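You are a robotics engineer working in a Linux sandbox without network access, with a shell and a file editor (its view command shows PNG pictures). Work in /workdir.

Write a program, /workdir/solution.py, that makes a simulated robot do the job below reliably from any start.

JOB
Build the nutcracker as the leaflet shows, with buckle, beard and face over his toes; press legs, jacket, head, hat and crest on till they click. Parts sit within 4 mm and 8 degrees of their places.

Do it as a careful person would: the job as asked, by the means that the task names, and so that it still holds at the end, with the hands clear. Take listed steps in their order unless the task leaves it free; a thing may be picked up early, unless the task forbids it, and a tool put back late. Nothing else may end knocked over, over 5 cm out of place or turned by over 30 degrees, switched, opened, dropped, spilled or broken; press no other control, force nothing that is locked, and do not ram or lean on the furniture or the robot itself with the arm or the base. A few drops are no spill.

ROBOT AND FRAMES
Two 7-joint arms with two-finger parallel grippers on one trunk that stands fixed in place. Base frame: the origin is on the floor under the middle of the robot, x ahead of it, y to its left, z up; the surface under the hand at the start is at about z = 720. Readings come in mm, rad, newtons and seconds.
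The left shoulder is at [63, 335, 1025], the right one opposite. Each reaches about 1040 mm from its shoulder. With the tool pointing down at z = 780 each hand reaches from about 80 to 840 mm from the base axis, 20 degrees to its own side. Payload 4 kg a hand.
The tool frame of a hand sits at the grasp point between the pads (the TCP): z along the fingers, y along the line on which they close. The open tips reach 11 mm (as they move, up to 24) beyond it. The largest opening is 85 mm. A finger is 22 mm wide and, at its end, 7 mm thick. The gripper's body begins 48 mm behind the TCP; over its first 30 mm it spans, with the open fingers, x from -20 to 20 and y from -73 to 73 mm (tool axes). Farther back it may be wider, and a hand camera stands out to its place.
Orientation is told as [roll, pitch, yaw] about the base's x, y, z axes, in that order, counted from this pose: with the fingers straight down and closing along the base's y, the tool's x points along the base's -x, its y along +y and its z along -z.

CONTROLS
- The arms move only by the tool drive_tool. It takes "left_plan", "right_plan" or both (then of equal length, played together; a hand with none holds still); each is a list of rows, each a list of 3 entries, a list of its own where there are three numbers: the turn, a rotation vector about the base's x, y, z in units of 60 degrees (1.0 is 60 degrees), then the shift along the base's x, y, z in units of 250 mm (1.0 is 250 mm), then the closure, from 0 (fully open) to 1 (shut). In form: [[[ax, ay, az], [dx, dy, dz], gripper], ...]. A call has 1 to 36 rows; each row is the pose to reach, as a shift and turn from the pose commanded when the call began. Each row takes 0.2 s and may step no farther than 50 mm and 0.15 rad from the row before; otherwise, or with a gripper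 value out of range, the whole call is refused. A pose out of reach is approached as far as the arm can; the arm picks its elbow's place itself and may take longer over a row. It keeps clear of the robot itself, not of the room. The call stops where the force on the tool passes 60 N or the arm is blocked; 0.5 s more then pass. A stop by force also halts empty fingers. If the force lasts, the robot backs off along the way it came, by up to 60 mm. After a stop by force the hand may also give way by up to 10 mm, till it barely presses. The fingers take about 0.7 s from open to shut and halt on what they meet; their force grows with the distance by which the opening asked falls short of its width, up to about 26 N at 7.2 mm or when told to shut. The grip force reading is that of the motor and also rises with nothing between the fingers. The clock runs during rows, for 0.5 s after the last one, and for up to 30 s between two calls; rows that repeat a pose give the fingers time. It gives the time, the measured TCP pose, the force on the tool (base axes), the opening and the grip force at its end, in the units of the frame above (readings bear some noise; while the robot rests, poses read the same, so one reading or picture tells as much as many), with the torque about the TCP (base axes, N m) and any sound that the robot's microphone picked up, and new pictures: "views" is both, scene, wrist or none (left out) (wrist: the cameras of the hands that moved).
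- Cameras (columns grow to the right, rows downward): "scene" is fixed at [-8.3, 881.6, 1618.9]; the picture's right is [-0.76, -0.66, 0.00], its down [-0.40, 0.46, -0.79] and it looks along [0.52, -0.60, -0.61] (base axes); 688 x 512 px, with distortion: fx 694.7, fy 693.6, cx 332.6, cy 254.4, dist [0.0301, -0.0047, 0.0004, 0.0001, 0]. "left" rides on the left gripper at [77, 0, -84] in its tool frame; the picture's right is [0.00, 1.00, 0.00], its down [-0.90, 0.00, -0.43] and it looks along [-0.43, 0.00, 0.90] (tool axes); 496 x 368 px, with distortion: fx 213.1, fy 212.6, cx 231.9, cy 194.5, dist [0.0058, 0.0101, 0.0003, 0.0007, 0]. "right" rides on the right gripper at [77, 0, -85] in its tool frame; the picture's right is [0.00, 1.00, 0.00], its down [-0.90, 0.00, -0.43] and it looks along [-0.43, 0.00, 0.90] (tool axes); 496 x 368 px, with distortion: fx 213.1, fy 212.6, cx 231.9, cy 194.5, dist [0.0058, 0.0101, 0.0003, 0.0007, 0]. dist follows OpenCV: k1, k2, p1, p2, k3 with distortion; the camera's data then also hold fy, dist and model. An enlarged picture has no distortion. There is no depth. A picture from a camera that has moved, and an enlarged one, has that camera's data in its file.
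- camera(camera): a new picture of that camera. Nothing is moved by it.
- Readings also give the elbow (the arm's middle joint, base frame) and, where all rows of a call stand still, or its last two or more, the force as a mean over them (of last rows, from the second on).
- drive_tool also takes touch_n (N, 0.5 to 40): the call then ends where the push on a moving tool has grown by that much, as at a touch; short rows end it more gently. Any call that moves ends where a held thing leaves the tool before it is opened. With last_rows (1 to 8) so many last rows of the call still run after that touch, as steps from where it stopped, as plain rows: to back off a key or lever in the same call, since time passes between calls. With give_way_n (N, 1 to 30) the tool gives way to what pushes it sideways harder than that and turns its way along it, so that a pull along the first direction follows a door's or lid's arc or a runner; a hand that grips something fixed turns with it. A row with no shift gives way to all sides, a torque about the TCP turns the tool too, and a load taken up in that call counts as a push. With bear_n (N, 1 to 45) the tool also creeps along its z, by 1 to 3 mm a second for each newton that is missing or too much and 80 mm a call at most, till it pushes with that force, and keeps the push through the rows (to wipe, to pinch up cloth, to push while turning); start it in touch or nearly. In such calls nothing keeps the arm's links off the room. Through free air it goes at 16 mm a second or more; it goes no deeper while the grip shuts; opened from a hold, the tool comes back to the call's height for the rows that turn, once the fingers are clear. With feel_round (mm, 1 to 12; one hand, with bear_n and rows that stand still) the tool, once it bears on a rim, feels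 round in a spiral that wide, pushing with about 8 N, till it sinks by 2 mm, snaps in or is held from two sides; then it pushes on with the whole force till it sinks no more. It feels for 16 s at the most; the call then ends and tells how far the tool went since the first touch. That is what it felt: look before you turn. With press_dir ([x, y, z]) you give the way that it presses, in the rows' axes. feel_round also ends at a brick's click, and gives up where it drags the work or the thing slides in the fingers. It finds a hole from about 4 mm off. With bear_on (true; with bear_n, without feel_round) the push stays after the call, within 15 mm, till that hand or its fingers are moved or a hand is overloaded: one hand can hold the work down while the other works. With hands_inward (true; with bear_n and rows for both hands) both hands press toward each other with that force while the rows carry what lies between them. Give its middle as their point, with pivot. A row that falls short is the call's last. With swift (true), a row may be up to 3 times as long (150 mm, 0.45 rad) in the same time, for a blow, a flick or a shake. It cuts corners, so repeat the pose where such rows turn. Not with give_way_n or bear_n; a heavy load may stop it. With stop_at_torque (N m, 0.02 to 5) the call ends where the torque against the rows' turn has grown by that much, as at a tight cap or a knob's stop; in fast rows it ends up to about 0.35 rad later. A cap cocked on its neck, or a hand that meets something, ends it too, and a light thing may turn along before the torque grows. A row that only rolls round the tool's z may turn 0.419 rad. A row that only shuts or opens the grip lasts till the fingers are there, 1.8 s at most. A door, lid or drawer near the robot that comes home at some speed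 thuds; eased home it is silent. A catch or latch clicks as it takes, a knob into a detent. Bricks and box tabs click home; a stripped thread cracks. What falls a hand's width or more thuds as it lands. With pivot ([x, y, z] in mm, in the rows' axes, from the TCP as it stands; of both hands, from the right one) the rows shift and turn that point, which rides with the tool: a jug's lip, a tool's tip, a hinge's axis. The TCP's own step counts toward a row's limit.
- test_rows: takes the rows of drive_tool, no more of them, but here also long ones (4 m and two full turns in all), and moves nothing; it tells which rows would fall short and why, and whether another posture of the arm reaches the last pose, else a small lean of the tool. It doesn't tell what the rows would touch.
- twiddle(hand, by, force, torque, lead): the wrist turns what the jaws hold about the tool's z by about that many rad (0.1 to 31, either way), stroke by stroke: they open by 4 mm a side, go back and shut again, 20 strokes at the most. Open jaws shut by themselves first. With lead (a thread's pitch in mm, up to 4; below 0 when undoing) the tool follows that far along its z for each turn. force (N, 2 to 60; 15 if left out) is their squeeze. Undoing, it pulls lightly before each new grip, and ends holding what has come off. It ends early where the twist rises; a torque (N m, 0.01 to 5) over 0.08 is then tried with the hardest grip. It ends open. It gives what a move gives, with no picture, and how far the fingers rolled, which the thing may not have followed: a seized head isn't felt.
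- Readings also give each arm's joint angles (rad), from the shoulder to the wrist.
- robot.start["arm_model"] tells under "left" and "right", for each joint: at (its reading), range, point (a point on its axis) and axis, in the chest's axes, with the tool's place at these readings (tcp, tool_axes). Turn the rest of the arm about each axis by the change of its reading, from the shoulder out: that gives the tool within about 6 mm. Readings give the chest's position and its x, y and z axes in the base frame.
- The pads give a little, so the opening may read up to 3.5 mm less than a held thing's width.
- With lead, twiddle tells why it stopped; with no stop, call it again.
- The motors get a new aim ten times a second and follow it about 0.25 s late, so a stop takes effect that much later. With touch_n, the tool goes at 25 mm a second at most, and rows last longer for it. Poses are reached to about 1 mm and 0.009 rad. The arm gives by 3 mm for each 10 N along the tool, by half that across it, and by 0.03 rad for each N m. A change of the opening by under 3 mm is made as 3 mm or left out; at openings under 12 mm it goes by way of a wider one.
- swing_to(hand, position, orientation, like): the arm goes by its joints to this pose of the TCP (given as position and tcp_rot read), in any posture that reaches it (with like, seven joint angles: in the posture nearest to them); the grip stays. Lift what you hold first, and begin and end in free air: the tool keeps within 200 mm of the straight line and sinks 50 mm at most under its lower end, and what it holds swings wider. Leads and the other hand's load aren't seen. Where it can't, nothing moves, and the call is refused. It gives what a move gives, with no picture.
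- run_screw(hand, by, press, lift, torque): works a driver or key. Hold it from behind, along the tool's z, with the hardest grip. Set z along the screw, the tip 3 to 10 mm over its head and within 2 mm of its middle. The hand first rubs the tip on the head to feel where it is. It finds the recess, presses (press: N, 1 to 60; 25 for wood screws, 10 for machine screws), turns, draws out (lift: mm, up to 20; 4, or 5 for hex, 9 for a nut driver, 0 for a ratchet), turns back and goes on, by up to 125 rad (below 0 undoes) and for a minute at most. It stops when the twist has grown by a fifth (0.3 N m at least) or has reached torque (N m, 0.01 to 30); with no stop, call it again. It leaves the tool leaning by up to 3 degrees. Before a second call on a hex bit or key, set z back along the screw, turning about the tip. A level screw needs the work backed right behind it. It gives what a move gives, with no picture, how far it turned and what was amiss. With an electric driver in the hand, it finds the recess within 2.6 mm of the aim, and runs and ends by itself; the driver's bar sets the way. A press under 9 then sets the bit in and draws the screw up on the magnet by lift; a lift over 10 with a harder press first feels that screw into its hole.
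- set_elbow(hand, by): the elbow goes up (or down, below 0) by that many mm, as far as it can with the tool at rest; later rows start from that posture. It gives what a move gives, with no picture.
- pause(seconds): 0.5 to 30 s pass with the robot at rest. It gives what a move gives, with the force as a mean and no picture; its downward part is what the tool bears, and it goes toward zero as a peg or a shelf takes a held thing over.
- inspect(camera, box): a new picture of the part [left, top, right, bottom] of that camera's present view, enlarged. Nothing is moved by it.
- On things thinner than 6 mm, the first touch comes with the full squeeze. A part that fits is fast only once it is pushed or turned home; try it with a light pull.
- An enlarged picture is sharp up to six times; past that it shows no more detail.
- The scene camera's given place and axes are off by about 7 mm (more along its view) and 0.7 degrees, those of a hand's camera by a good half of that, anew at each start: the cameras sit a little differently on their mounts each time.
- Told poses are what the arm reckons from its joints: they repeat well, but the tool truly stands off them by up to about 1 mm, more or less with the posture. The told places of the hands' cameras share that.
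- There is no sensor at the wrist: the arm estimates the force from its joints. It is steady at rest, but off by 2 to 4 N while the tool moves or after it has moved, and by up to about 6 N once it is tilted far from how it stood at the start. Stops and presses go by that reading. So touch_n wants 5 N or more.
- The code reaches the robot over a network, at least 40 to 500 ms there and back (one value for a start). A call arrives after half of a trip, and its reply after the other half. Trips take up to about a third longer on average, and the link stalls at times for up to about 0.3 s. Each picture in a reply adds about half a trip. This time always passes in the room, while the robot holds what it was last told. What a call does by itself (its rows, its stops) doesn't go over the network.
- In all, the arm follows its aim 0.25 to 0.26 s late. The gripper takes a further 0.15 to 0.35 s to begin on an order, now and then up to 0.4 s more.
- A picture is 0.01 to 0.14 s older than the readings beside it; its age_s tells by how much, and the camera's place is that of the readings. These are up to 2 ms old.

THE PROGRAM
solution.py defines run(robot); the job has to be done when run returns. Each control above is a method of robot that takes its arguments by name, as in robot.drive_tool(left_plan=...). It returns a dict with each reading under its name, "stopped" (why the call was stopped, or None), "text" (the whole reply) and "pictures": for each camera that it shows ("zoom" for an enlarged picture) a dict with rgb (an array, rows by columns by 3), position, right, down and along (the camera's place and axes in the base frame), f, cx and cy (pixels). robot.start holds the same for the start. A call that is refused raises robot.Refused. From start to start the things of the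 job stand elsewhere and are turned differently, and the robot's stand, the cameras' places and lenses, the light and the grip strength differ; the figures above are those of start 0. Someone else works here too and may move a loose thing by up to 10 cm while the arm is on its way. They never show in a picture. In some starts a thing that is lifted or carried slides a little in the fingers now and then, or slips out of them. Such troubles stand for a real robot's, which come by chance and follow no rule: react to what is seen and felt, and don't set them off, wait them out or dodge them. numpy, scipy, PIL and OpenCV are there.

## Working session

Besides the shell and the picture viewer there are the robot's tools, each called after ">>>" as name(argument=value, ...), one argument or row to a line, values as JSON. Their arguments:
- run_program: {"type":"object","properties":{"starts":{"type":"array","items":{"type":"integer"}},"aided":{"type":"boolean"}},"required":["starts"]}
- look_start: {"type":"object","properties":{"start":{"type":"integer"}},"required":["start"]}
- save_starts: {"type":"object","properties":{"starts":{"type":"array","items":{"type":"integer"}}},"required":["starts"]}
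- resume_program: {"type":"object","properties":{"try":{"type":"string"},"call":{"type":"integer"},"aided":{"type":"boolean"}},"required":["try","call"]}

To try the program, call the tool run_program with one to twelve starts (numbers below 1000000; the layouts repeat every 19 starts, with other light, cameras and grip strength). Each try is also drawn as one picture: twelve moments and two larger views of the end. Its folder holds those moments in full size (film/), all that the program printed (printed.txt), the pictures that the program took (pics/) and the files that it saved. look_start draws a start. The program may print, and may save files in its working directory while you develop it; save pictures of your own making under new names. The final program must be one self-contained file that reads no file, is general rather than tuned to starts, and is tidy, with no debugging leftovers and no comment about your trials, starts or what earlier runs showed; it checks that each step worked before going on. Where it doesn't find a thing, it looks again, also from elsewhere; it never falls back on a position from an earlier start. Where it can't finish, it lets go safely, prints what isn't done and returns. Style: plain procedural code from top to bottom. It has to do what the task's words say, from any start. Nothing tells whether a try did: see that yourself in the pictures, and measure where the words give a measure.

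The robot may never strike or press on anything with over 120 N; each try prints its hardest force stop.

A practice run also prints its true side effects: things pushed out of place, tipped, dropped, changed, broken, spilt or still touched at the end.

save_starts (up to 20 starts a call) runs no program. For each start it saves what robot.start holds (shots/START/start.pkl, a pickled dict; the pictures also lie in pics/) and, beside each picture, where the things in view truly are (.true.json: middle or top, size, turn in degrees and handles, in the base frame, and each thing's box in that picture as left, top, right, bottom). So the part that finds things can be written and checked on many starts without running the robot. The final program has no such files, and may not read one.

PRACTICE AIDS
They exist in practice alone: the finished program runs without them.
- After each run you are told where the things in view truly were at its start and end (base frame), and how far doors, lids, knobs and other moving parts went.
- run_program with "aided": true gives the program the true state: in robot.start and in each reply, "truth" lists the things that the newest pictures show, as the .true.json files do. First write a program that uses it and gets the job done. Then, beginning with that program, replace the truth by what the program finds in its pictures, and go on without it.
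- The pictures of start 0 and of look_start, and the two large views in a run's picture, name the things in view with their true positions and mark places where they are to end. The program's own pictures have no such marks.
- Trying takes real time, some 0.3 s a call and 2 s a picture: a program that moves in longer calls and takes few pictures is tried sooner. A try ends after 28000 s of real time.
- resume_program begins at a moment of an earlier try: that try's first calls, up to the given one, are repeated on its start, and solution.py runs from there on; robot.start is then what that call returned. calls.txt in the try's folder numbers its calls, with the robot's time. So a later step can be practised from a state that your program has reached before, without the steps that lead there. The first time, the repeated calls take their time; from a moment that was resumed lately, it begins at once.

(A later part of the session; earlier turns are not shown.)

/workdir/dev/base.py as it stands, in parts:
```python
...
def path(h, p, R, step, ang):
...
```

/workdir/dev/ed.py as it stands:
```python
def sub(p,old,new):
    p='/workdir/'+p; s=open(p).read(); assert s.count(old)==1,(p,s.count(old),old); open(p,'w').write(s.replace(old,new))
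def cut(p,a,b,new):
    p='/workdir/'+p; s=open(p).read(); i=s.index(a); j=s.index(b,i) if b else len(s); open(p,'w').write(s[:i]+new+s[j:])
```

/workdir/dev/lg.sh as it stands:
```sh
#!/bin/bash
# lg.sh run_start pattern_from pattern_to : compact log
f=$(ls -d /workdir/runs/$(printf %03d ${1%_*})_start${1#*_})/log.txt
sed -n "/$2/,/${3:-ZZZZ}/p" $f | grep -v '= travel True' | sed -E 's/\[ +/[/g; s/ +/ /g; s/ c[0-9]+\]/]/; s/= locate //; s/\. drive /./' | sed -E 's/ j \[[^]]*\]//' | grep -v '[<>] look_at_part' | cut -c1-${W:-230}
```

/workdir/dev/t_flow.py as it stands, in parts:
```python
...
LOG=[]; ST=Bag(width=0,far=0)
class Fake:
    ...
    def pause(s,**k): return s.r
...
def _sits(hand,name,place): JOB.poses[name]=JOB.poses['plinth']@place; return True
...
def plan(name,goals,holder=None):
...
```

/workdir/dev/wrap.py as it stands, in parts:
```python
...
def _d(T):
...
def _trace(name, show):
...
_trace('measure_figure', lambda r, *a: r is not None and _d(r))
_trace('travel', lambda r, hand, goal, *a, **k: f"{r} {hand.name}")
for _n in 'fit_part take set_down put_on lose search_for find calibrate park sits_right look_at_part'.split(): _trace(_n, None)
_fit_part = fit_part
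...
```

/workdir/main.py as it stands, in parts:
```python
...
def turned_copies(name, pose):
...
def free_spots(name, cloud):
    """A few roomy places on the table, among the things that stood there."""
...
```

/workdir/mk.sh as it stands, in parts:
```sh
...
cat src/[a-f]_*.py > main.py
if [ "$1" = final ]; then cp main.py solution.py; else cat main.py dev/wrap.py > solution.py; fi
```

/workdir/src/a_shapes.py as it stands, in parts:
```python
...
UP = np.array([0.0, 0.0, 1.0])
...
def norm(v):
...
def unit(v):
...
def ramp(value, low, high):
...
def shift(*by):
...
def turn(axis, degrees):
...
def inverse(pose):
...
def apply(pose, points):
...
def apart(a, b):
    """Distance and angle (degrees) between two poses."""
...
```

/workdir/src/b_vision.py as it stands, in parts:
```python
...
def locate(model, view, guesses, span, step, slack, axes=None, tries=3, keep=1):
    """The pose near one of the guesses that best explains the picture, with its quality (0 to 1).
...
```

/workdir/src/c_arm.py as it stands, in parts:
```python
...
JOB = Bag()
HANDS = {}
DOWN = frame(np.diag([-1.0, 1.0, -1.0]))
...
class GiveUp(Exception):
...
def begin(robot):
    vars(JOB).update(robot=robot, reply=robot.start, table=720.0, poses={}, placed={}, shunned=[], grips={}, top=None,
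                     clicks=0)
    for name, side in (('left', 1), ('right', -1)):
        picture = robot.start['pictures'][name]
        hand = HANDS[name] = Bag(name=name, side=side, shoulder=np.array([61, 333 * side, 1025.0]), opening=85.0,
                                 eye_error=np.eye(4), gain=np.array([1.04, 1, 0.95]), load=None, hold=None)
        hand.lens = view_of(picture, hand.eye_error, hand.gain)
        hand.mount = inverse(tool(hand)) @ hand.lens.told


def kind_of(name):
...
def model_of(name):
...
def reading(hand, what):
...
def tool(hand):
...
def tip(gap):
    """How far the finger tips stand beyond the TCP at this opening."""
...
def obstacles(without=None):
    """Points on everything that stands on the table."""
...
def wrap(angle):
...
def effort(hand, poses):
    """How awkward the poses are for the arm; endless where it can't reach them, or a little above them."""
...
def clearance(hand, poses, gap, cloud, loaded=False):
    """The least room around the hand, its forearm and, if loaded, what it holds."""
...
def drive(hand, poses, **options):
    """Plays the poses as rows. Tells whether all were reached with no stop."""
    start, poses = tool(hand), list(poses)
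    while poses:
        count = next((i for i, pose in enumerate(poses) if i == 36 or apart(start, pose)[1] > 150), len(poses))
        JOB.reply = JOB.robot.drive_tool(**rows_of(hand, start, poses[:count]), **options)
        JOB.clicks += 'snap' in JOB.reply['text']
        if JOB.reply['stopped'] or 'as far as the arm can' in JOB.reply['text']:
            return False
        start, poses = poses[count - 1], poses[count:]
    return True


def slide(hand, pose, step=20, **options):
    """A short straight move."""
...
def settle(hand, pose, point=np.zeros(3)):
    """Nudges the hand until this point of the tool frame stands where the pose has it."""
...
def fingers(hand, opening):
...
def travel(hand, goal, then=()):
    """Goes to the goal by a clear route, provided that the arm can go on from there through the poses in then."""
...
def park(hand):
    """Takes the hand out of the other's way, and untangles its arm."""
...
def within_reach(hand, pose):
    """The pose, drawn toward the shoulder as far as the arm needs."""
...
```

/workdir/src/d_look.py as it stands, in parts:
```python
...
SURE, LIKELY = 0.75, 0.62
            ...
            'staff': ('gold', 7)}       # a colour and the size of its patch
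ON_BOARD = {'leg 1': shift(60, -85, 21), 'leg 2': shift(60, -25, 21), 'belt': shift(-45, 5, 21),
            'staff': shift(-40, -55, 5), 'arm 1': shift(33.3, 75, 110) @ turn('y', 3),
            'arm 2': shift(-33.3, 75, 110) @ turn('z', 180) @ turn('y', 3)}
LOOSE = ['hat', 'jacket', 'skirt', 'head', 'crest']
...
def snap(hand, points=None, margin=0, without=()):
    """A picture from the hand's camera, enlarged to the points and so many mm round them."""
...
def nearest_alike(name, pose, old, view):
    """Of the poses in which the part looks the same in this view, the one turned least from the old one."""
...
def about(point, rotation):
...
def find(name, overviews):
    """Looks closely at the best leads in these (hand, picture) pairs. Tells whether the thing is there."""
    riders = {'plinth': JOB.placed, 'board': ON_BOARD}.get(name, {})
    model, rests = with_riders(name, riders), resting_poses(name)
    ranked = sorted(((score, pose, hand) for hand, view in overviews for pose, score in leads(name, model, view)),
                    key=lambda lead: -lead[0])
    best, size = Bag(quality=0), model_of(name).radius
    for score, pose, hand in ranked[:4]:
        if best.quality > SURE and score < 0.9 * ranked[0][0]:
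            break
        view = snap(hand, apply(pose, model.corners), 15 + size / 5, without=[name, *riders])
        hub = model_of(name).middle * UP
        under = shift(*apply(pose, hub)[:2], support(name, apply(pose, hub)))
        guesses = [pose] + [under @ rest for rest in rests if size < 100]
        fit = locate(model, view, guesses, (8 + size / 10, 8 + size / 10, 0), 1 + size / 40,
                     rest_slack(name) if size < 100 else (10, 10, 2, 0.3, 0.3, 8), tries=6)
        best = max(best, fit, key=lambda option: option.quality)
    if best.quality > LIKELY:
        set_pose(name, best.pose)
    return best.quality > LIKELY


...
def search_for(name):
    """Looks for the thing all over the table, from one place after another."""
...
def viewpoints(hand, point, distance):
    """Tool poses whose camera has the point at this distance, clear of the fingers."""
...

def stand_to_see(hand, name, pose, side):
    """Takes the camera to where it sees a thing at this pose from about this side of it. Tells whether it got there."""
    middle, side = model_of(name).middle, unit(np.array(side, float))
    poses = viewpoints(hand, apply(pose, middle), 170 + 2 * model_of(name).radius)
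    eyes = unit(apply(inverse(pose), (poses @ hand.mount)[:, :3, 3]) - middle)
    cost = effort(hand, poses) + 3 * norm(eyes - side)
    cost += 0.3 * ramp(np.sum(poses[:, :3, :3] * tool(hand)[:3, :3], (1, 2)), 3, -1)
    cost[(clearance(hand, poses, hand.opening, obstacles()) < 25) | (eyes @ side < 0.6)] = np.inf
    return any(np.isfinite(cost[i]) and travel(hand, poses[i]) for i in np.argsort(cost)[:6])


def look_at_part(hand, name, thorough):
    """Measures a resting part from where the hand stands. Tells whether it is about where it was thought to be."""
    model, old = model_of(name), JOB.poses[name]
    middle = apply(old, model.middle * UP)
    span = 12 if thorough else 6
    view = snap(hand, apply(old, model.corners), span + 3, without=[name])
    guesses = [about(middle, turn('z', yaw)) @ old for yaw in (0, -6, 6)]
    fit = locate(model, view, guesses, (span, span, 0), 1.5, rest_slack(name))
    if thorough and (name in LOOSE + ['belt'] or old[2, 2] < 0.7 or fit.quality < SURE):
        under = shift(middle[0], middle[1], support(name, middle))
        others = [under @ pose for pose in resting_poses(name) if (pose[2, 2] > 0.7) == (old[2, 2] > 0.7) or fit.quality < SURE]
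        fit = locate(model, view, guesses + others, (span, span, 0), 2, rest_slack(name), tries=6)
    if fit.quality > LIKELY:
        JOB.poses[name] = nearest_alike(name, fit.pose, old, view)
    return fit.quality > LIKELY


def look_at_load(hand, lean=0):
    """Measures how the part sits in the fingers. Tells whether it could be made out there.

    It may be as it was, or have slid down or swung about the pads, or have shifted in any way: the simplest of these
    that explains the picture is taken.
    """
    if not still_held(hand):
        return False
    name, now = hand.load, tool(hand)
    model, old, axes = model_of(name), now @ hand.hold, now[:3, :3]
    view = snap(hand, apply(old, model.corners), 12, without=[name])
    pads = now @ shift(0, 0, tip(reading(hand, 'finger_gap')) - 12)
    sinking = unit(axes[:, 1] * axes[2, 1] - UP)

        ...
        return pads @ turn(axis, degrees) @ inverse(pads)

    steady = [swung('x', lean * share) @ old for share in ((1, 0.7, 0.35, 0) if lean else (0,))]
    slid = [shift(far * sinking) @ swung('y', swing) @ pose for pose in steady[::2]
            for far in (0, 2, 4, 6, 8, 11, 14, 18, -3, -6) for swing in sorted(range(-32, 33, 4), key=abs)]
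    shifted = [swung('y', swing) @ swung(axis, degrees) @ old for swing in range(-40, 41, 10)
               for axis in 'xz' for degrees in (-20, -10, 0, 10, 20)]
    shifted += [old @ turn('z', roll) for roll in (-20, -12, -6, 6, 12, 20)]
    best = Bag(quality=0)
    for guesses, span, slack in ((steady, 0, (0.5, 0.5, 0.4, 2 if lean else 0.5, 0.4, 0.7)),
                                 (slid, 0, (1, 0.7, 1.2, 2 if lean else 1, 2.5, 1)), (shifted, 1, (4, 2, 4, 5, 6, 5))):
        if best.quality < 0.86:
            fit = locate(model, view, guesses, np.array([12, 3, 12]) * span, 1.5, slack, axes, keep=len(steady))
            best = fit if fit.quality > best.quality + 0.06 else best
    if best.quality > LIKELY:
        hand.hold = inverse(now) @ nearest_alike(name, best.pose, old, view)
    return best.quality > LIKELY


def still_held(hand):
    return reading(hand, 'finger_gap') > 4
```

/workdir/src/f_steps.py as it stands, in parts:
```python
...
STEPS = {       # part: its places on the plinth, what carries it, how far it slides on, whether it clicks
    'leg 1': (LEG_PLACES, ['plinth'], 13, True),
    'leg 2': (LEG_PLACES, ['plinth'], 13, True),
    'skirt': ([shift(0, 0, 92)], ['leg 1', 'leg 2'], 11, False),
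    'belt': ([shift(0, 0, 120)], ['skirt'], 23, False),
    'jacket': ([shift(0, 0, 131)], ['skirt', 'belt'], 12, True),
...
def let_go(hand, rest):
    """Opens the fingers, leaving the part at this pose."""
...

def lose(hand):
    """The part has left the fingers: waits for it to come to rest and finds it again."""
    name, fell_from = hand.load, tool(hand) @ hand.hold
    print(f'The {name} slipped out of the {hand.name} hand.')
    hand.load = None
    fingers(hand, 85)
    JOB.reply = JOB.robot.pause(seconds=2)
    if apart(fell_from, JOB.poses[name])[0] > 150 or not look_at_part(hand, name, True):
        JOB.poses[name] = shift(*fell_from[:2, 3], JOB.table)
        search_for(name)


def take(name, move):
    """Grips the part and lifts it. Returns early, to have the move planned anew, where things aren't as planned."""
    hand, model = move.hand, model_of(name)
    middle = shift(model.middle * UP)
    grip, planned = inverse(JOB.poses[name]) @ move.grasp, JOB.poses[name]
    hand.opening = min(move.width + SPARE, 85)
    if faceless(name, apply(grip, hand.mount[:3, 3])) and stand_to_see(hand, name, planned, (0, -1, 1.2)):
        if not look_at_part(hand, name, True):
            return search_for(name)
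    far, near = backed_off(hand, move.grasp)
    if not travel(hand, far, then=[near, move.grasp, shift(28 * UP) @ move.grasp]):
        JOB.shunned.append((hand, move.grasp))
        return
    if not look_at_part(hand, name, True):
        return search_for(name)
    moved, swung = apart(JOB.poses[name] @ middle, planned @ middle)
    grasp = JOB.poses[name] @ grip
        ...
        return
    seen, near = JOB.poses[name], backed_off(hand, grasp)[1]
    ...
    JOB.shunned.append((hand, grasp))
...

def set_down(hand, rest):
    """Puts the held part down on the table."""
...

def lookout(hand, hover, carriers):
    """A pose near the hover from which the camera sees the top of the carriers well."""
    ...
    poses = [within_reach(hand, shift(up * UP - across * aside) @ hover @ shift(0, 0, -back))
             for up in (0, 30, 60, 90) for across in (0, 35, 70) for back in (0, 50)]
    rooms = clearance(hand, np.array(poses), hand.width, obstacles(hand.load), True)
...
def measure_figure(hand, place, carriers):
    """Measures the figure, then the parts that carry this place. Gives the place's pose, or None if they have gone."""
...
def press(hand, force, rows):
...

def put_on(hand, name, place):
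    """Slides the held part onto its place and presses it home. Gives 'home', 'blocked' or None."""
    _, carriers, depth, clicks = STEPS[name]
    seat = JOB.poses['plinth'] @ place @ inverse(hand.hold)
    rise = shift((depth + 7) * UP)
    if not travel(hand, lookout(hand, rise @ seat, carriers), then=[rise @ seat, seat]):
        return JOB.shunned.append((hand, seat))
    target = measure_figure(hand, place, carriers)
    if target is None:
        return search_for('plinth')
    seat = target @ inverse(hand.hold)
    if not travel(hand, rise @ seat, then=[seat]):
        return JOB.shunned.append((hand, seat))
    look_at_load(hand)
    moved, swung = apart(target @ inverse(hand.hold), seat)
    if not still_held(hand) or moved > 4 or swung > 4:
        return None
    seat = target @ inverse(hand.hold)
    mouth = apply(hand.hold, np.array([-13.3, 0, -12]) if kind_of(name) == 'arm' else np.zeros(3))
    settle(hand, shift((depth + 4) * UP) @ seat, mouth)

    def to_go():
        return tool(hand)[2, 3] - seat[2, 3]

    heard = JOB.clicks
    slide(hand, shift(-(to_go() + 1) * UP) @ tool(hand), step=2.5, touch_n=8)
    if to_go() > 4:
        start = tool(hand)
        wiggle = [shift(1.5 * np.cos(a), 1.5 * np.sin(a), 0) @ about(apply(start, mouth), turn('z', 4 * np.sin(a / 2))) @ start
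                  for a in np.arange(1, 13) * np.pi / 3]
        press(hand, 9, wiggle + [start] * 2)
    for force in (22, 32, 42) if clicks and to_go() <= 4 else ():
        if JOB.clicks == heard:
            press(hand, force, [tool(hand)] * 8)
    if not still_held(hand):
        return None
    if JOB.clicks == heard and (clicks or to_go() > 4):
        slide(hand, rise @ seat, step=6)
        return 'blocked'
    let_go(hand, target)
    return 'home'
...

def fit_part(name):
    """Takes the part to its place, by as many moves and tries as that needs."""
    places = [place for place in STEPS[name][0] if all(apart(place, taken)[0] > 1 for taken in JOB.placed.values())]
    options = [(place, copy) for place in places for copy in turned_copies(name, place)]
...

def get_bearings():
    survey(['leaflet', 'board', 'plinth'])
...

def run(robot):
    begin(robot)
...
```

```bash
cd /workdir && python3 - <<'E'
import sys; sys.path.insert(0,'dev')
from ed import *
sub('src/c_arm.py',"clicks=0)","clicked=False)")
sub('src/c_arm.py',"JOB.clicks += 'snap' in","JOB.clicked |= 'snap' in")
cut('src/d_look.py','def stand_to_see','def look_at_part','''def stand_to_see(hand, name, pose, sides):
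    """Takes the camera to where it sees a part at this pose from about one of these sides. Tells whether it got there."""
    middle = model_of(name).middle
    poses = viewpoints(hand, apply(pose, middle), 170 + 1.2 * model_of(name).radius)
    eyes = unit(apply(inverse(pose), (poses @ hand.mount)[:, :3, 3]) - middle)
    astray = norm(eyes[:, None] - unit(np.array(sides, float))).min(1)
    cost = effort(hand, poses) + 3 * astray + 0.3 * ramp(np.sum(poses[:, :3, :3] * tool(hand)[:3, :3], (1, 2)), 3, -1)
    cost[(clearance(hand, poses, hand.opening, obstacles()) < 25) | (astray > 0.9)] = np.inf
    return any(np.isfinite(cost[i]) and travel(hand, poses[i]) for i in np.argsort(cost)[:6])


def simplest_fit(model, view, axes, *trials):
    """Of several searches, each given as (guesses, span, slack), the first that explains the picture about as well as any."""
    best = Bag(quality=-1)
    for guesses, span, slack in trials:
        if best.quality < 0.86:
            fit = locate(model, view, guesses, span, 1.5, slack, axes, keep=len(trials[0][0]))
            best = fit if fit.quality > best.quality + 0.06 else best
    return best


''')
cut('src/d_look.py','''    best = Bag(quality=0)
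    for guesses, span, slack in ((steady''','''    if best.quality > LIKELY:
        hand.hold''','''    best = simplest_fit(model, view, axes, (steady, (0, 0, 0), (0.5, 0.5, 0.4, 2 if lean else 0.5, 0.4, 0.7)),
                        (slid, (0, 0, 0), (1, 0.7, 1.2, 2 if lean else 1, 2.5, 1)), (shifted, (12, 3, 12), (4, 2, 4, 5, 6, 5)))
''')
sub('src/d_look.py','''    It may be as it was, or have slid down or swung about the pads, or have shifted in any way: the simplest of these
    that explains the picture is taken.
''','''    It may be as it was, or have slid down or swung about the pads, or have shifted in any way.
''')
sub('src/d_look.py','''def still_held(hand):''','''def look_at_place(hand, name, wanted):
    """Measures a part that has been put on, from elsewhere too if it seems amiss. Gives how far it is off, how far it
    is askew and how much too high; None if it isn't seen near there."""
    model, hangs, miss = model_of(name), kind_of(name) == 'arm', None
    sides = [(0.4, 1, 0.7), (0.4, -1, 0.7), (1, 0, 0.7)] if hangs else [(0.7, -1, 0.9), (-0.7, -1, 0.9)]
    middle = shift(model.middle * UP)
    JOB.poses[name] = wanted
    for look in range(3):
        if look or hangs:
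            stand_to_see(hand, name, wanted, sides)
        view = snap(hand, apply(wanted, model.corners), 12, without=[name])
        fit = simplest_fit(model, view, np.eye(3), ([wanted], (0, 0, 0), (1.2, 1.2, 1.2, 1, 1, 2)),
                           ([shift(4 * UP) @ wanted], (4.5, 4.5, 7.5), (3, 3, 2, 2, 2, 4)))
        if fit.quality > LIKELY:
            pose = nearest_alike(name, fit.pose, wanted, view)
            off, askew = apart(pose @ middle, wanted @ middle)
            miss = Bag(pose=pose, high=(pose @ middle - wanted @ middle)[2, 3], right=off < 3.5 and askew < 7)
            if miss.right:
                break
        JOB.shunned.append((hand, tool(hand)))
    return miss


def still_held(hand):''')
sub('src/d_look.py','''Gives how far it is off, how far it
    is askew and how much too high; None if it isn't seen near there."""''','''Gives its pose, how much too high
    it is and whether it is near enough to the wanted pose; None if it isn't seen there."""''')
sub('src/f_steps.py',"planned, (0, -1, 1.2))","planned, [(0, -1, 1.2)])")
cut('src/f_steps.py','def lose','def take','''def find_again(hand, name, left_at):
    """Waits for a part to come to rest, then looks where it had been, and all over if it isn't there."""
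    JOB.reply = JOB.robot.pause(seconds=2)
    if apart(left_at, JOB.poses[name])[0] > 150 or not look_at_part(hand, name, True):
        JOB.poses[name] = shift(*left_at[:2, 3], JOB.table)
        search_for(name)


def lose(hand):
    name, hand.load = hand.load, None
    print(f'The {name} slipped out of the {hand.name} hand.')
    fingers(hand, 85)
    find_again(hand, name, tool(hand) @ hand.hold)


''')
cut('src/f_steps.py','def set_down','def lookout','''def holds_steady(hand):
    """Measures the held part anew. Tells whether it sits about as before; puts it aside if it can't be made out."""
    name, before = hand.load, hand.hold
    if look_at_load(hand):
        return max(apart(hand.hold, before)) < 4
    if still_held(hand) and put_aside(hand):
        find_again(hand, name, JOB.poses[name])
    return False


def lower(hand, rest):
    """Lowers the held part till it touches, and leaves it there."""
    slide(hand, shift(-1.5 * UP) @ rest @ inverse(hand.hold), step=3, touch_n=7)
    if still_held(hand):
        let_go(hand, rest)


def put_aside(hand):
    """Lays the held part on a free spot, turned as it is. Tells whether the hand is rid of it."""
    held, model = tool(hand) @ hand.hold, model_of(hand.load)
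    underneath = np.r_[apply(held, model.middle)[:2], apply(held, model.corners)[:, 2].min()]
    for spot in free_spots(hand.load, obstacles(hand.load)):
        rest = shift(spot - underneath) @ held
        pose = rest @ inverse(hand.hold)
        if hand.load and travel(hand, shift(40 * UP) @ pose, then=[pose]):
            lower(hand, rest)
    return hand.load is None


def set_down(hand, rest):
    """Puts the held part down on the table, to be taken anew."""
    pose = rest @ inverse(hand.hold)
    if not travel(hand, shift(25 * UP) @ pose, then=[pose]):
        JOB.shunned.append((hand, pose))
    elif holds_steady(hand):
        slide(hand, shift(10 * UP) @ rest @ inverse(hand.hold))
        lower(hand, rest)


''')
sub('src/f_steps.py',"for up in (0, 30, 60, 90)","for up in (18, 40, 65, 90)")
cut('src/f_steps.py','def put_on','def get_bearings','''def put_on(hand, name, place):
    """Slides the held part onto its place, presses it home and lets go. Gives 'on', 'blocked' or None."""
    _, carriers, depth, clicks = STEPS[name]
    seat = JOB.poses['plinth'] @ place @ inverse(hand.hold)
    rise = shift((depth + 7) * UP)
    if not travel(hand, lookout(hand, rise @ seat, carriers), then=[rise @ seat, seat]):
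        return JOB.shunned.append((hand, seat))
    if not holds_steady(hand):
        return None
    target = measure_figure(hand, place, carriers)
    if target is None:
        JOB.shunned.append((hand, seat))
        return search_for('plinth')
    seat = target @ inverse(hand.hold)
    if not travel(hand, rise @ seat, then=[seat]):
        return JOB.shunned.append((hand, seat))
    if not holds_steady(hand):
        return None
    seat = target @ inverse(hand.hold)
    mouth = apply(hand.hold, np.array([-13.3, 0, -12]) if kind_of(name) == 'arm' else np.zeros(3))
    settle(hand, shift((depth + 4) * UP) @ seat, mouth)

    def to_go():
        return tool(hand)[2, 3] - seat[2, 3]

    JOB.clicked = False
    slide(hand, shift(-(to_go() + 1) * UP) @ tool(hand), step=2.5, touch_n=8)
    if to_go() > 2:
        start = tool(hand)
        wiggle = [shift(1.5 * np.cos(a), 1.5 * np.sin(a), 0) @ about(apply(start, mouth), turn('z', 4 * np.sin(a / 2))) @ start
                  for a in np.arange(1, 13) * np.pi / 3]
        press(hand, 9, wiggle + [start] * 2)
    if not still_held(hand):
        return None
    if to_go() > min(depth - 4, 8) and not JOB.clicked:
        slide(hand, rise @ seat, step=6)
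        return 'blocked'
    for force in (22, 32) if clicks else ():
        if not JOB.clicked and to_go() > -4:
            press(hand, force, [tool(hand)] * 8)
    let_go(hand, target)
    return 'on'


def push_down(name, force):
    """Presses on the top of a part with shut fingers."""
    spot = apply(JOB.poses[name], np.array([-8 * (kind_of(name) == 'arm'), 0, model_of(name).corners[:, 2].max()]))
    poses = np.array([shift(spot) @ turn('z', heading) @ turn('y', -tilt) @ turn('z', roll) @ DOWN @ shift(0, 0, -tip(0))
                      for heading, tilt in [(0, 0), *product((-45, 0, 45), (10, 20))] for roll in range(0, 360, 15)])
    cloud = obstacles(name)
    options = [(cost, hand, pose) for hand in HANDS.values() for cost, pose in zip(
        effort(hand, poses) + 30 * (1 + poses[:, 2, 2]) + 9 * ramp(clearance(hand, poses, 0, cloud), 6, 2), poses)]
    for cost, hand, pose in sorted(options, key=lambda option: option[0])[:6]:
        if cost < 9:
            fingers(hand, 0)
            if travel(hand, shift(15 * UP) @ pose, then=[pose]):
                slide(hand, shift(-3 * UP) @ pose, step=3, touch_n=6)
                press(hand, force, [tool(hand)] * 8)
                slide(hand, within_reach(hand, shift(35 * UP) @ pose), step=10)
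                fingers(hand, 85)
                return hand


def make_sure(hand, name, place):
    """Looks at a part that has been let go, and presses on it till it is home. Tells whether it is."""
    clicks, wanted = STEPS[name][3], JOB.poses['plinth'] @ place
    for force in (25, 35, 45, 0) if clicks else (10, 15, 0):
        seen = look_at_place(hand, name, wanted)
        JOB.poses[name] = seen.pose if seen else wanted
        if not seen or not force or name == 'belt' or (JOB.clicked if clicks else seen.high < 1.8):
            break
        hand = push_down(name, force) or hand
    right = bool(seen) and seen.right
    if clicks and JOB.clicked != right:
        print(f'The {name} has clicked on but seems out of place.' if JOB.clicked else f'The {name} gave no click.')
    return right or (clicks and JOB.clicked)


def fit_part(name):
    """Takes the part to its place, by as many moves and tries as that needs."""
    places = [place for place in STEPS[name][0] if all(apart(place, taken)[0] > 1 for taken in JOB.placed.values())]
    options = [(place, copy) for place in places for copy in turned_copies(name, place)]
    JOB.shunned = []
    for _ in range(24):
        hand = next((hand for hand in HANDS.values() if hand.load), None)
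        if hand and not still_held(hand):
            lose(hand)
            continue
        move = plan(name, [JOB.poses['plinth'] @ copy for _, copy in options], hand)
        if move is None:
            raise GiveUp(f'no grip takes the {name} to its place')
        if hand is None:
            take(name, move)
        elif move.goal is None:
            set_down(hand, move.end)
        else:
            place, copy = options[move.goal]
            outcome = put_on(hand, name, copy)
            place = place @ turn('y', HANG * (kind_of(name) == 'arm'))
            if outcome == 'blocked' and name == 'skirt':
                hand.hold = hand.hold @ turn('z', 90)       # its two holes can't be seen from above
            if outcome == 'on' and make_sure(hand, name, place):
                JOB.placed[name] = place
                JOB.poses[name] = JOB.poses['plinth'] @ place
                return
    raise GiveUp(f'the {name} would not go on')


''')
cut('src/f_steps.py','def run(robot)','','''def look_over():
    """The parts that a last look doesn't find in their places; the crest stands for all that is under it."""
    hand = min(HANDS.values(), key=lambda hand: norm(reading(hand, 'position') - JOB.poses['plinth'][:3, 3]))
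    seen = {name: look_at_place(hand, name, JOB.poses[name]) for name in ('crest', 'arm 1', 'arm 2')}
    return [name for name in seen if not (seen[name] and seen[name].right)]


def run(robot):
    begin(robot)
    try:
        get_bearings()
        for name in STEPS:
            fit_part(name)
        amiss = look_over()
        print(f'All parts are on, but these seem out of place: {", ".join(amiss)}.' if amiss else 'The nutcracker is built.')
    except GiveUp as reason:
        print(f'Stopped: {reason}. Not done: {", ".join(name for name in STEPS if name not in JOB.placed) or "the last look"}.')
    for hand in sorted(HANDS.values(), key=lambda hand: hand.load is None):
        try:
            if hand.load and still_held(hand) and not put_aside(hand):
                print(f'There is no safe place to leave the {hand.load}.')
            park(hand)
        except GiveUp as reason:
            print(f'Stopped: {reason}.')
''')
sub('src/d_look.py',"ON_BOARD = {","HANG = 3       # degrees by which an arm hangs inward\nON_BOARD = {")
sub('src/d_look.py',"""shift(33.3, 75, 110) @ turn('y', 3),""","""shift(33.3, 75, 110) @ turn('y', HANG),""")
sub('src/d_look.py',"""@ turn('z', 180) @ turn('y', 3)}""","""@ turn('z', 180) @ turn('y', HANG)}""")
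sub('dev/wrap.py',"park sits_right look_at_part'","park make_sure look_at_part push_down put_aside holds_steady'")
sub('dev/wrap.py',"_trace('travel',","_trace('look_at_place', lambda r, *a: r and f'{_d(r.pose)} high {r.high:.1f} right {r.right}')\n_trace('travel',")
sub('dev/wrap.py',"def fit_part(name):\n","def fit_part(name):\n    if name in JOB.placed: return\n")
E
./mk.sh; cat dev/t_flow.py; cat dev/t_plan.py
```

```text
"""Runs the real step logic on a kinematic stand-in (no pictures, no physics)."""
import sys,time,pickle,warnings; warnings.simplefilter("ignore"); sys.path.insert(0,'/workdir'); sys.path.insert(0,'/workdir/dev')
import main as M
from main import *
from t_plan import world
np.set_printoptions(precision=0,suppress=True,linewidth=200)
LOG=[]; ST=Bag(width=0,far=0)
class Fake:
    class Refused(Exception): pass
    def __init__(s): s.r=dict(JOB.reply,stopped=None,text=''); s.tw={h:None for h in HANDS}
    def put(s,h,T):
        tw=posture(HANDS[h],T).twist; s.tw[h]=tw if s.tw[h] is None else s.tw[h]+wrap(tw-s.tw[h])
        s.r[h+'_position']=T[:3,3].tolist(); s.r[h+'_tcp_rot']=Rot.from_matrix((T@DOWN)[:3,:3]).as_euler('xyz').tolist()
        s.r[h+'_joint angles']=[0,.5,0,1.5,0,1,HANDS[h].side*s.tw[h]]
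    def drive_tool(s,**k):
        h='left' if 'left_plan' in k else 'right'; T0=tool(HANDS[h]); s.r=dict(s.r,text='')
        last=T0
        for a,d,g in k[h+'_plan']:
            T=frame(spin(np.array(a)*np.radians(60))@T0[:3,:3],T0[:3,3]+np.array(d)*250); s.put(h,T); ST.far+=apart(T,last)[0]; last=T
        s.r[h+'_finger_gap']=ST.width if g==1 else 85*(1-g)
        if 'bear_n' in k: s.r['text']='snap'
        return s.r
    def test_rows(s,**k): return dict(text='every row is in reach')
    def pause(s,**k): return s.r
    def swing_to(s,hand,position,orientation,like): s.tw[hand]=None; s.put(hand,frame(Rot.from_euler('xyz',orientation).as_matrix(),position)@DOWN); LOG.append('swing'); return s.r
M.look_at_part=lambda hand,name,*a:True
M.look_in_the_face=lambda hand:True
M.look_at_load=lambda hand,*a:True
M.measure_figure=lambda hand,place,c:JOB.poses['plinth']@place
def _sits(hand,name,place): JOB.poses[name]=JOB.poses['plinth']@place; return True
M.sits_right=_sits
_plan,_travel=M.plan,M.travel
def plan(name,goals,holder=None):
    m=_plan(name,goals,holder)
    if m and not holder:
        ST.width=m.width; LOG.append(f"{m.hand.name[0]}{m.width:.0f}/{np.degrees(np.arccos(-m.grasp[2,2].clip(-1,1))):.0f}"+(f'L{m.lean}' if m.lean else '')+('h' if m.goal is None else ''))
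    return m
def travel(hand,goal,*a,**k):
    r=_travel(hand,goal,*a,**k)
    if not r:
        LOG.append('X'+sys._getframe(1).f_code.co_name)
        if DEBUG: pickle.dump((vars(JOB)|dict(robot=None),HANDS,hand.name,goal),open('/tmp/fail.pkl','wb')); raise SystemExit(' '.join(LOG))
    return r
M.plan,M.travel=plan,travel
DEBUG='-d' in sys.argv
def sim(s,only):
    world(s); JOB.robot=Fake(); LOG.clear(); t0=time.time(); ST.far=0
    for h in HANDS.values(): JOB.robot.put(h.name,shift(575,300*h.side,1025)@turn('y',-28)@turn('z',180)@DOWN)
    JOB.reply=JOB.robot.r
    try:
        for name in STEPS:
            if only and kind_of(name) not in only:
                JOB.placed[name]=STEPS[name][0][name.endswith('2')]; JOB.poses[name]=JOB.poses['plinth']@JOB.placed[name]; continue
            LOG.append('|'+name[:3]); M.fit_part(name)
        for h in HANDS.values(): M.park(h)
    except GiveUp as e: LOG.append('GIVEUP '+str(e))
    out=[]
    for x in LOG:
        if out and out[-1].rstrip('+')==x: out[-1]+='+'
        else: out.append(x)
    print(s,' '.join(out)[:420],f'({time.time()-t0:.0f}s {ST.far/1000:.0f}m)',flush=True)
if __name__=='__main__':
    only=[a for a in sys.argv[1:] if a.isalpha()]
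    for s in [int(a) for a in sys.argv[1:] if a.isdigit()] or range(19): sim(s,only)
import pickle,numpy as np,sys,glob,time,re
sys.path.insert(0,'/workdir'); sys.path.insert(0,'/workdir/dev')
import main as M
from main import *
from truth import true_things, kind_of as tk
np.set_printoptions(precision=0,suppress=True,linewidth=200)
def world(s):
    begin(Bag(start=pickle.load(open(f'/workdir/shots/{s}/start.pkl','rb'))))
    T={tk(t['name']):t for t in true_things(s)}
    for k in ['leaflet','board','plinth',*LOOSE]:
        if k not in T:
            t=__import__('json').load(open('/workdir/dev/leaflets.json'))[str(s)] if k=='leaflet' else dict(centre=[770,420,775],yaw=-90,tilt=0) if k=='board' else None
            if t is None: continue
        else: t=T[k]
        if t['tilt']>45: R=turn('z',t['yaw']+(128.5 if k=='jacket' else 180))@lying(k,-175.6 if k=='jacket' else 0)
        else: R=turn('z',t['yaw'])
        c=apply(R,MODELS[k].middle)
        JOB.poses[k]=shift(t['centre'][0]-c[0],t['centre'][1]-c[1],720)@R
    JOB.poses.update({part: JOB.poses['board'] @ place for part, place in ON_BOARD.items()})
    M.JOB.top=M.table_top()
def sim(s,only=None):
    world(s); out=[]
    for name in STEPS:
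        if name not in JOB.poses: continue
        places=[p for p in STEPS[name][0] if all(p is not t for t in JOB.placed.values())]
        options=[(p,c) for p in places for c in turned_copies(name,p)]
        t0=time.time(); txt=[]; place=places[0]
        for _ in range(4 if only is None or kind_of(name) in only else 0):
            m=plan(name,[JOB.poses['plinth']@c for _,c in options])
            if m is None: txt.append('NONE'); break
            g=inverse(JOB.poses[name])@m.grasp; cloud=obstacles(name); e=max([c@g for c in turned_copies(name,m.end)],key=lambda p:np.isfinite(effort(m.hand,p))*clearance(m.hand,p[None],min(m.width+SPARE,85),cloud)[0])
            room=[clearance(m.hand,p[None],min(m.width+SPARE,85),cloud)[0] for p in (m.grasp,e)]
            tips=apply(g,np.array([0,0,tip(m.width)]))
            txt.append(f"{m.hand.name[0]} w{m.width:.0f} z{tips[2]:.0f} t{np.degrees(np.arccos(-m.grasp[2,2].clip(-1,1))):.0f}>{np.degrees(np.arccos(-e[2,2].clip(-1,1))):.0f}{' L%d'%m.lean if m.lean else ''} r{room[0]:.0f}/{room[1]:.0f}"+('' if m.goal is not None else f' halt{m.end[:2,3]}'))
            JOB.poses[name]=m.end
            if m.goal is not None: place=options[m.goal][0]; break
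        JOB.placed[name]=place; JOB.poses[name]=JOB.poses['plinth']@place
        if txt: out.append(f"{name}: "+' + '.join(txt)+(f' ({time.time()-t0:.0f}s)' if time.time()-t0>3 else ''))
    print(s,' | '.join(out),flush=True)
if __name__=='__main__':
    only=[a for a in sys.argv[1:] if not a.isdigit()] or None
    for s in [int(a) for a in sys.argv[1:] if a.isdigit()] or range(19): sim(s,only)
```

```bash
cd /workdir && python3 - <<'E'
import sys; sys.path.insert(0,'dev')
from ed import *
sub('dev/t_flow.py',"M.look_in_the_face=lambda hand:True\n","")
sub('dev/t_flow.py',"""def _sits(hand,name,place): JOB.poses[name]=JOB.poses['plinth']@place; return True
M.sits_right=_sits
""","""def _sits(hand,name,wanted):
    JOB.poses[name]=wanted
    if kind_of(name)=='arm' or PUSH:
        ok=M.stand_to_see(hand,name,wanted,[(0.4, 1, 0.7), (0.4, -1, 0.7), (1, 0, 0.7)] if kind_of(name)=='arm' else [(0.7, -1, 0.9), (-0.7, -1, 0.9)])
        LOG.append('see%.0f'%np.degrees(np.arcsin(unit(apply(tool(hand),hand.mount[:3,3])-apply(wanted,model_of(name).middle))[2])) if ok else 'NOSEE')
    if PUSH and name!='belt': LOG.append('push' if M.push_down(name,10) else 'NOPUSH')
    return Bag(pose=wanted,high=0,right=True)
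M.look_at_place=_sits
PUSH='-p' in sys.argv
""")
sub('dev/t_flow.py',"[:420]","[:620]")
E
python3 dev/t_flow.py 0 -p & python3 dev/t_flow.py 2 -p; wait; cat dev/flow_all.sh
```

```text
0 |leg l25/12 see47 push |leg l25/0 see47 push |ski l18/0 see47 push |bel l52/0 see47 |jac r67/37h l56/0 see47 push |arm l22/3 see34 push |arm l22/9 see57 push |hea r48/12h l48/0 see47 push |hat l56/25 see47 push |cre r19/1 see52 push |sta l9/50 see49 NOPUSH (52s 19m)
2 |leg l25/12 see47 push |leg l25/12 see47 push |ski r18/0 see57 push |bel l52/0 see47 |jac r67/24 see57 push |arm l22/22 see57 push |arm l22/3 see34 push |hea r48/12 see62 push |hat r56/12 see62 push |cre r19/2 see62 push |sta r9/76 NOSEE NOPUSH (54s 23m)
#!/bin/bash
cd /workdir; export OMP_NUM_THREADS=1
python3 dev/t_flow.py 0 2 4 6 8 10 12 14 16 18 "$@" > /tmp/pl1.txt 2>&1 & python3 dev/t_flow.py 1 3 5 7 9 11 13 15 17 "$@" > /tmp/pl2.txt 2>&1; wait; cat /tmp/pl1.txt /tmp/pl2.txt | sort -n
```

>>> run_program(
  starts=[15,18,4],
  aided=true,
)

```text
start 15: the program ran to its end; ended at 229 s after 157 calls; force stops 0; side effects: none; picture: runs/019_start15/film.png
truly, at the start (base frame, mm): nutcracker plinth middle [627.0, 18.0, 738.0], turned -117.0 degrees; coat skirt middle [765.0, -437.0, 746.0], turned 30.0 degrees; buckled belt middle [786.0, 368.0, 746.0], turned -106.0 degrees; sleeved arm middle [833.0, 275.0, 795.0], turned -106.0 degrees; sleeved arm middle [851.0, 336.0, 795.0], turned 74.0 degrees; parade staff middle [728.0, 380.0, 810.0], turned -106.0 degrees; booted leg middle [672.0, 292.0, 780.0], turned -106.0 degrees; booted leg middle [729.0, 275.0, 780.0], turned -106.0 degrees; braided jacket middle [586.0, -237.0, 747.0], turned 119.0 degrees; painted head middle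 [683.0, -338.0, 746.0], turned -18.0 degrees; tall hat middle [634.0, -120.0, 744.0], turned -62.0 degrees; hat crest middle [704.0, -118.0, 729.0], turned -76.0 degrees; nutcracker parts board middle [770.0, 326.0, 775.0], turned -106.0 degrees
truly, at the end (base frame, mm): nutcracker plinth middle [627.0, 18.0, 738.0], turned -117.0 degrees; buckled belt middle [786.0, 368.0, 746.0], turned -106.0 degrees; sleeved arm middle [833.0, 275.0, 795.0], turned -106.0 degrees; sleeved arm middle [851.0, 336.0, 795.0], turned 74.0 degrees; parade staff middle [728.0, 380.0, 810.0], turned -106.0 degrees; booted leg middle [620.0, 5.0, 784.0], turned 168.0 degrees; booted leg middle [634.0, 30.0, 784.0], turned 48.0 degrees; braided jacket middle [586.0, -237.0, 747.0], turned 119.0 degrees; painted head middle [683.0, -338.0, 746.0], turned -18.0 degrees; tall hat middle [634.0, -120.0, 744.0], turned -62.0 degrees; hat crest middle [704.0, -118.0, 729.0], turned -76.0 degrees
Stopped: no grip takes the belt to its place. Not done: belt, jacket, arm 1, arm 2, head, hat, crest, staff.

start 18: the program ran to its end; ended at 425 s after 234 calls; force stops 0; side effects: none; picture: runs/019_start18/film.png
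truly, at the start (base frame, mm): nutcracker plinth middle [652.0, 159.0, 738.0], turned 163.0 degrees; coat skirt middle [620.0, -35.0, 746.0], turned -86.0 degrees; buckled belt middle [761.0, 472.0, 746.0], turned -87.0 degrees; sleeved arm middle [836.0, 399.0, 795.0], turned -87.0 degrees; sleeved arm middle [833.0, 462.0, 795.0], turned 93.0 degrees; parade staff middle [703.0, 463.0, 810.0], turned -87.0 degrees; booted leg middle [678.0, 362.0, 780.0], turned -87.0 degrees; booted leg middle [738.0, 365.0, 780.0], turned -87.0 degrees; braided jacket middle [606.0, -224.0, 747.0], turned 25.0 degrees; painted head middle [692.0, -378.0, 746.0], turned -19.0 degrees; tall hat middle [781.0, -247.0, 744.0], turned -37.0 degrees; hat crest middle [643.0, -142.0, 729.0], turned 25.0 degrees
truly, at the end (base frame, mm): nutcracker plinth middle [652.0, 159.0, 738.0], turned 163.0 degrees; coat skirt middle [652.0, 159.0, 838.0], turned -16.0 degrees; buckled belt middle [653.0, 160.0, 846.0], turned 164.0 degrees; sleeved arm middle [622.0, 167.0, 874.0], turned 164.0 degrees; sleeved arm middle [834.0, 463.0, 795.0], turned 94.0 degrees; parade staff middle [704.0, 463.0, 810.0], turned -86.0 degrees; booted leg middle [638.0, 163.0, 784.0], turned 163.0 degrees; booted leg middle [666.0, 155.0, 784.0], turned -1.0 degrees; braided jacket middle [651.0, 154.0, 890.0], turned 164.0 degrees; painted head middle [692.0, -378.0, 746.0], turned -19.0 degrees; tall hat middle [781.0, -247.0, 744.0], turned -37.0 degrees; hat crest middle [643.0, -142.0, 729.0], turned 25.0 degrees
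Stopped: no grip takes the arm 2 to its place. Not done: arm 2, head, hat, crest, staff.

start 4: the program ran to its end; ended at 589 s after 358 calls; force stops 0; side effects: none; picture: runs/019_start4/film.png
truly, at the start (base frame, mm): nutcracker plinth middle [679.0, 127.0, 738.0], turned 82.0 degrees; coat skirt middle [682.0, -10.0, 746.0], turned -165.0 degrees; buckled belt middle [682.0, 457.0, 746.0], turned -85.0 degrees; sleeved arm middle [761.0, 388.0, 795.0], turned -85.0 degrees; sleeved arm middle [755.0, 451.0, 795.0], turned 95.0 degrees; parade staff middle [624.0, 447.0, 810.0], turned -85.0 degrees; booted leg middle [604.0, 344.0, 780.0], turned -85.0 degrees; booted leg middle [664.0, 350.0, 780.0], turned -85.0 degrees; braided jacket middle [592.0, -128.0, 747.0], turned -118.0 degrees; painted head middle [818.0, -272.0, 746.0], turned 3.0 degrees; tall hat middle [689.0, -169.0, 744.0], turned 83.0 degrees; hat crest middle [879.0, -201.0, 729.0], turned -175.0 degrees; nutcracker leaflet middle [860.0, 60.0, 853.0], turned -86.0 degrees; nutcracker parts board middle [683.0, 412.0, 775.0], turned -85.0 degrees
truly, at the end (base frame, mm): nutcracker plinth middle [679.0, 127.0, 738.0], turned 82.0 degrees; coat skirt middle [679.0, 127.0, 838.0], turned -97.0 degrees; buckled belt middle [681.0, 127.0, 846.0], turned 83.0 degrees; sleeved arm middle [676.0, 96.0, 874.0], turned -97.0 degrees; sleeved arm middle [683.0, 158.0, 874.0], turned 83.0 degrees; parade staff middle [624.0, 447.0, 810.0], turned -85.0 degrees; booted leg middle [681.0, 141.0, 784.0], turned -67.0 degrees; booted leg middle [677.0, 113.0, 784.0], turned 157.0 degrees; braided jacket middle [675.0, 128.0, 890.0], turned 83.0 degrees; painted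 head middle [683.0, 126.0, 944.0], turned 82.0 degrees; tall hat middle [679.0, 127.0, 984.0], turned 153.0 degrees; nutcracker parts board middle [683.0, 412.0, 775.0], turned -85.0 degrees
Stopped: no grip takes the crest to its place. Not done: crest, staff.
```

```bash
cd /workdir; W=260 dev/lg.sh 19_15 'fit_part belt' | head -30; echo; W=260 dev/lg.sh 19_18 'fit_part arm 2' | head -30; echo;  W=200 dev/lg.sh 19_4 'fit_part crest' | head -20; grep -h 'leaflet\|crest' runs/019_start4/log.txt | grep locate | cut -c1-200| head
```

```text
[146 t201] > fit_part belt
[146 t201] = plan belt left w51.9 lean0 tilt 0 at [781.1 365.9 764.3] goal 0 end [627. 16.4 841.2][0. 0. -117.5]
[146 t201] > take belt
[146 t201] > park right
[148 t201] .r 11 [430. -600.3 999.2] F [-0.7 0.8 -1.3] gap 32.0 
[150 t209] .l 9 [730.7 496.1 857.7] F [-1.8 -0.6 0.3] gap 66.5 
[151 t213] .l 8 [770.3 365.4 829.6] F [-1.2 -1.1 0.7] gap 66.5 
[152 t216] f55 p56 belt q0.92 e0.96 c0.84 n3 [786.5 367.3 740.8][0.2 0.3 -105.7] ERR [-0.5 -0.5 0.3] yaw 0 tilt 0/0
[152 t216] f56 p56 belt q0.91 e0.95 c0.84 n39 [786.6 367.3 740.8][0.2 0.3 -105.6] ERR [-0.5 -0.4 0.3] yaw 0 tilt 0/0
[152 t216] = plan None
Stopped: no grip takes the belt to its place. Not done: belt, jacket, arm 1, arm 2, head, hat, crest, staff.
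[152 t216] > park left
[154 t216] .l 15 [463.8 588.4 983.7] F [-1.1 -1. 0.5] gap 66.5 
[155 t225] .l 3 [429.7 599.9 999.5] F [0.6 -1.4 -0.1] gap 66.5 
[155 t227] > park right
[157 t227] .r 3 [430.1 -600.1 1000.1] F [-0.8 -0.3 -0.1] gap 32.0 

[223 t394] > fit_part arm 2
[223 t394] = plan arm 2 left w21.8 lean16 tilt 18 at [828.4 470.2 842. ] goal 0 end [684. 150.3 909.4][0. 0. -16.]
[223 t394] > take arm 2
[224 t394] test: left hand would fall short: row 24, 25, 26, 27, 28, 29, 30, 31, 32, 33, 34, 35, 36 (row 24: joint 7 at its end (1 is at the shoulder); short by 5.0 mm and 0.052 rad; another posture of the arm reaches the last pose)
[225 t394] test: left hand would fall short: row 24, 25, 26, 27, 28, 29, 30, 31, 32, 33, 34, 35, 36 (row 24: joint 7 at its end (1 is at the shoulder); short by 10.0 mm and 0.175 rad; another posture of the arm reaches the last pose)
[227 t394] .l 13 [811.2 458.4 903. ] F [0.3 -0.8 -2.4] gap 36.8 
[228 t401] f92 p78 arm q0.85 e0.89 c0.80 n3 [833.5 464.6 828.4][-0.1 2.8 94.5] ERR [-0.3 -0.1 -1.5] yaw 1 tilt 3/3
[228 t401] = plan None
Stopped: no grip takes the arm 2 to its place. Not done: arm 2, head, hat, crest, staff.
[228 t401] > park left
[230 t401] .l 12 [588.3 536.5 979.2] F [0.2 0.1 -1.8] gap 36.8 
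[231 t406] .l 11 [429.9 599.9 1000.5] F [1.2 0.4 -0.3] gap 36.8 
[232 t409] . swing l 0 {'hand': 'left', 'position': [430.0, 600.0, 1000.0], 'orientation': [0.0, 0.0872664625997166, 3.141592653589793], 'like': [-0.7, 0.3, 0, 1.7, 0, 1.1, 0.7]} [430.2 600.1 999.5] F [-0.3 2. -2.2] gap 36.8 
[232 t423] > park right
[234 t423] .r 3 [429.8 -600. 999.6] F [0.7 -0.3 -0.3] gap 85.3 

[353 t580] > fit_part crest
[353 t580] = plan None
Stopped: no grip takes the crest to its place. Not done: crest, staff.
[353 t580] > park left
[355 t580] .l 11 [465.9 513.7 1004.5] F [-2.4 2.5 -1.8] gap 69.1 
[356 t586] .l 4 [430.6 599.3 999.5] F [-1.2 1.1 -1.2] gap 69.1 
[356 t587] > park right
[358 t587] .r 3 [430.1 -599.9 999.5] F [-1. -0.5 -0.6] gap 61.1 
[11 t13 c1]  = locate f1 p3 leaflet+ q0.49 e0.34 c0.85 n1 [ 781.3 -101.7  716.7][ -0.4  -0.3 -49.6] ERR [ -5.  -98.2  -4.4] yaw 36 tilt 0/0
[12 t13 c1]  = locate f2 p4 leaflet+ q0.96 e0.96 c0.95 n1 [768.1  58.1 721.2][ -0.1   0.2 -85.9] ERR [4.7 4.5 0.5] yaw 0 tilt 0/0
[13 t13 c1]  = locate f3 p5 leaflet+ q0.43 e0.32 c0.68 n1 [ 593.1 -347.8  720.6][  0.8  -0.1 -89.9] ERR [-172.2 -407.5    1.4] yaw -4 tilt 1/0
[14 t13 c1]  = locate f4 p6 leaflet+ q0.44 e0.30 c0.78 n1 [588.2 225.5 721.7][ -1.1   0.9 -84.4] ERR [-173.   173.2   -0.7] yaw 2 tilt 1/0
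[68 t89 c13]  = locate f20 p24 leaflet+ q0.52 e0.37 c0.87 n1 [ 769.8 -100.7  718.6][  0.3  -0.3 -49.7] ERR [-17.6 -98.3  -1.4] yaw 36 tilt 0/0
[69 t89 c13]  = locate f21 p25 leaflet+ q0.96 e0.97 c0.95 n1 [764.4  53.3 724. ][ -0.1   0.1 -86.5] ERR [ 1.  -1.   3.3] yaw -0 tilt 0/0
[70 t89 c13]  = locate f22 p26 leaflet+ q0.49 e0.36 c0.75 n1 [ 592.7 -349.8  721.3][  0.6   0.3 -89.3] ERR [-172.1 -409.2    1.8] yaw -3 tilt 1/0
[71 t89 c13]  = locate f23 p27 leaflet+ q0.42 e0.29 c0.76 n1 [603.8 214.3 720.2][  0.6  -0.1 -84.9] ERR [-161.4  163.     0.6] yaw 1 tilt 1/0
[94 t126 c32]  = locate f35 p42 crest+ q0.90 e0.90 c0.90 n38 [ 866.2 -202.8  728.7]zyz[ 4.5 88.1  8. ] ERR [ 1.3 -0.7  0.2] yaw 0 tilt 88/88
```

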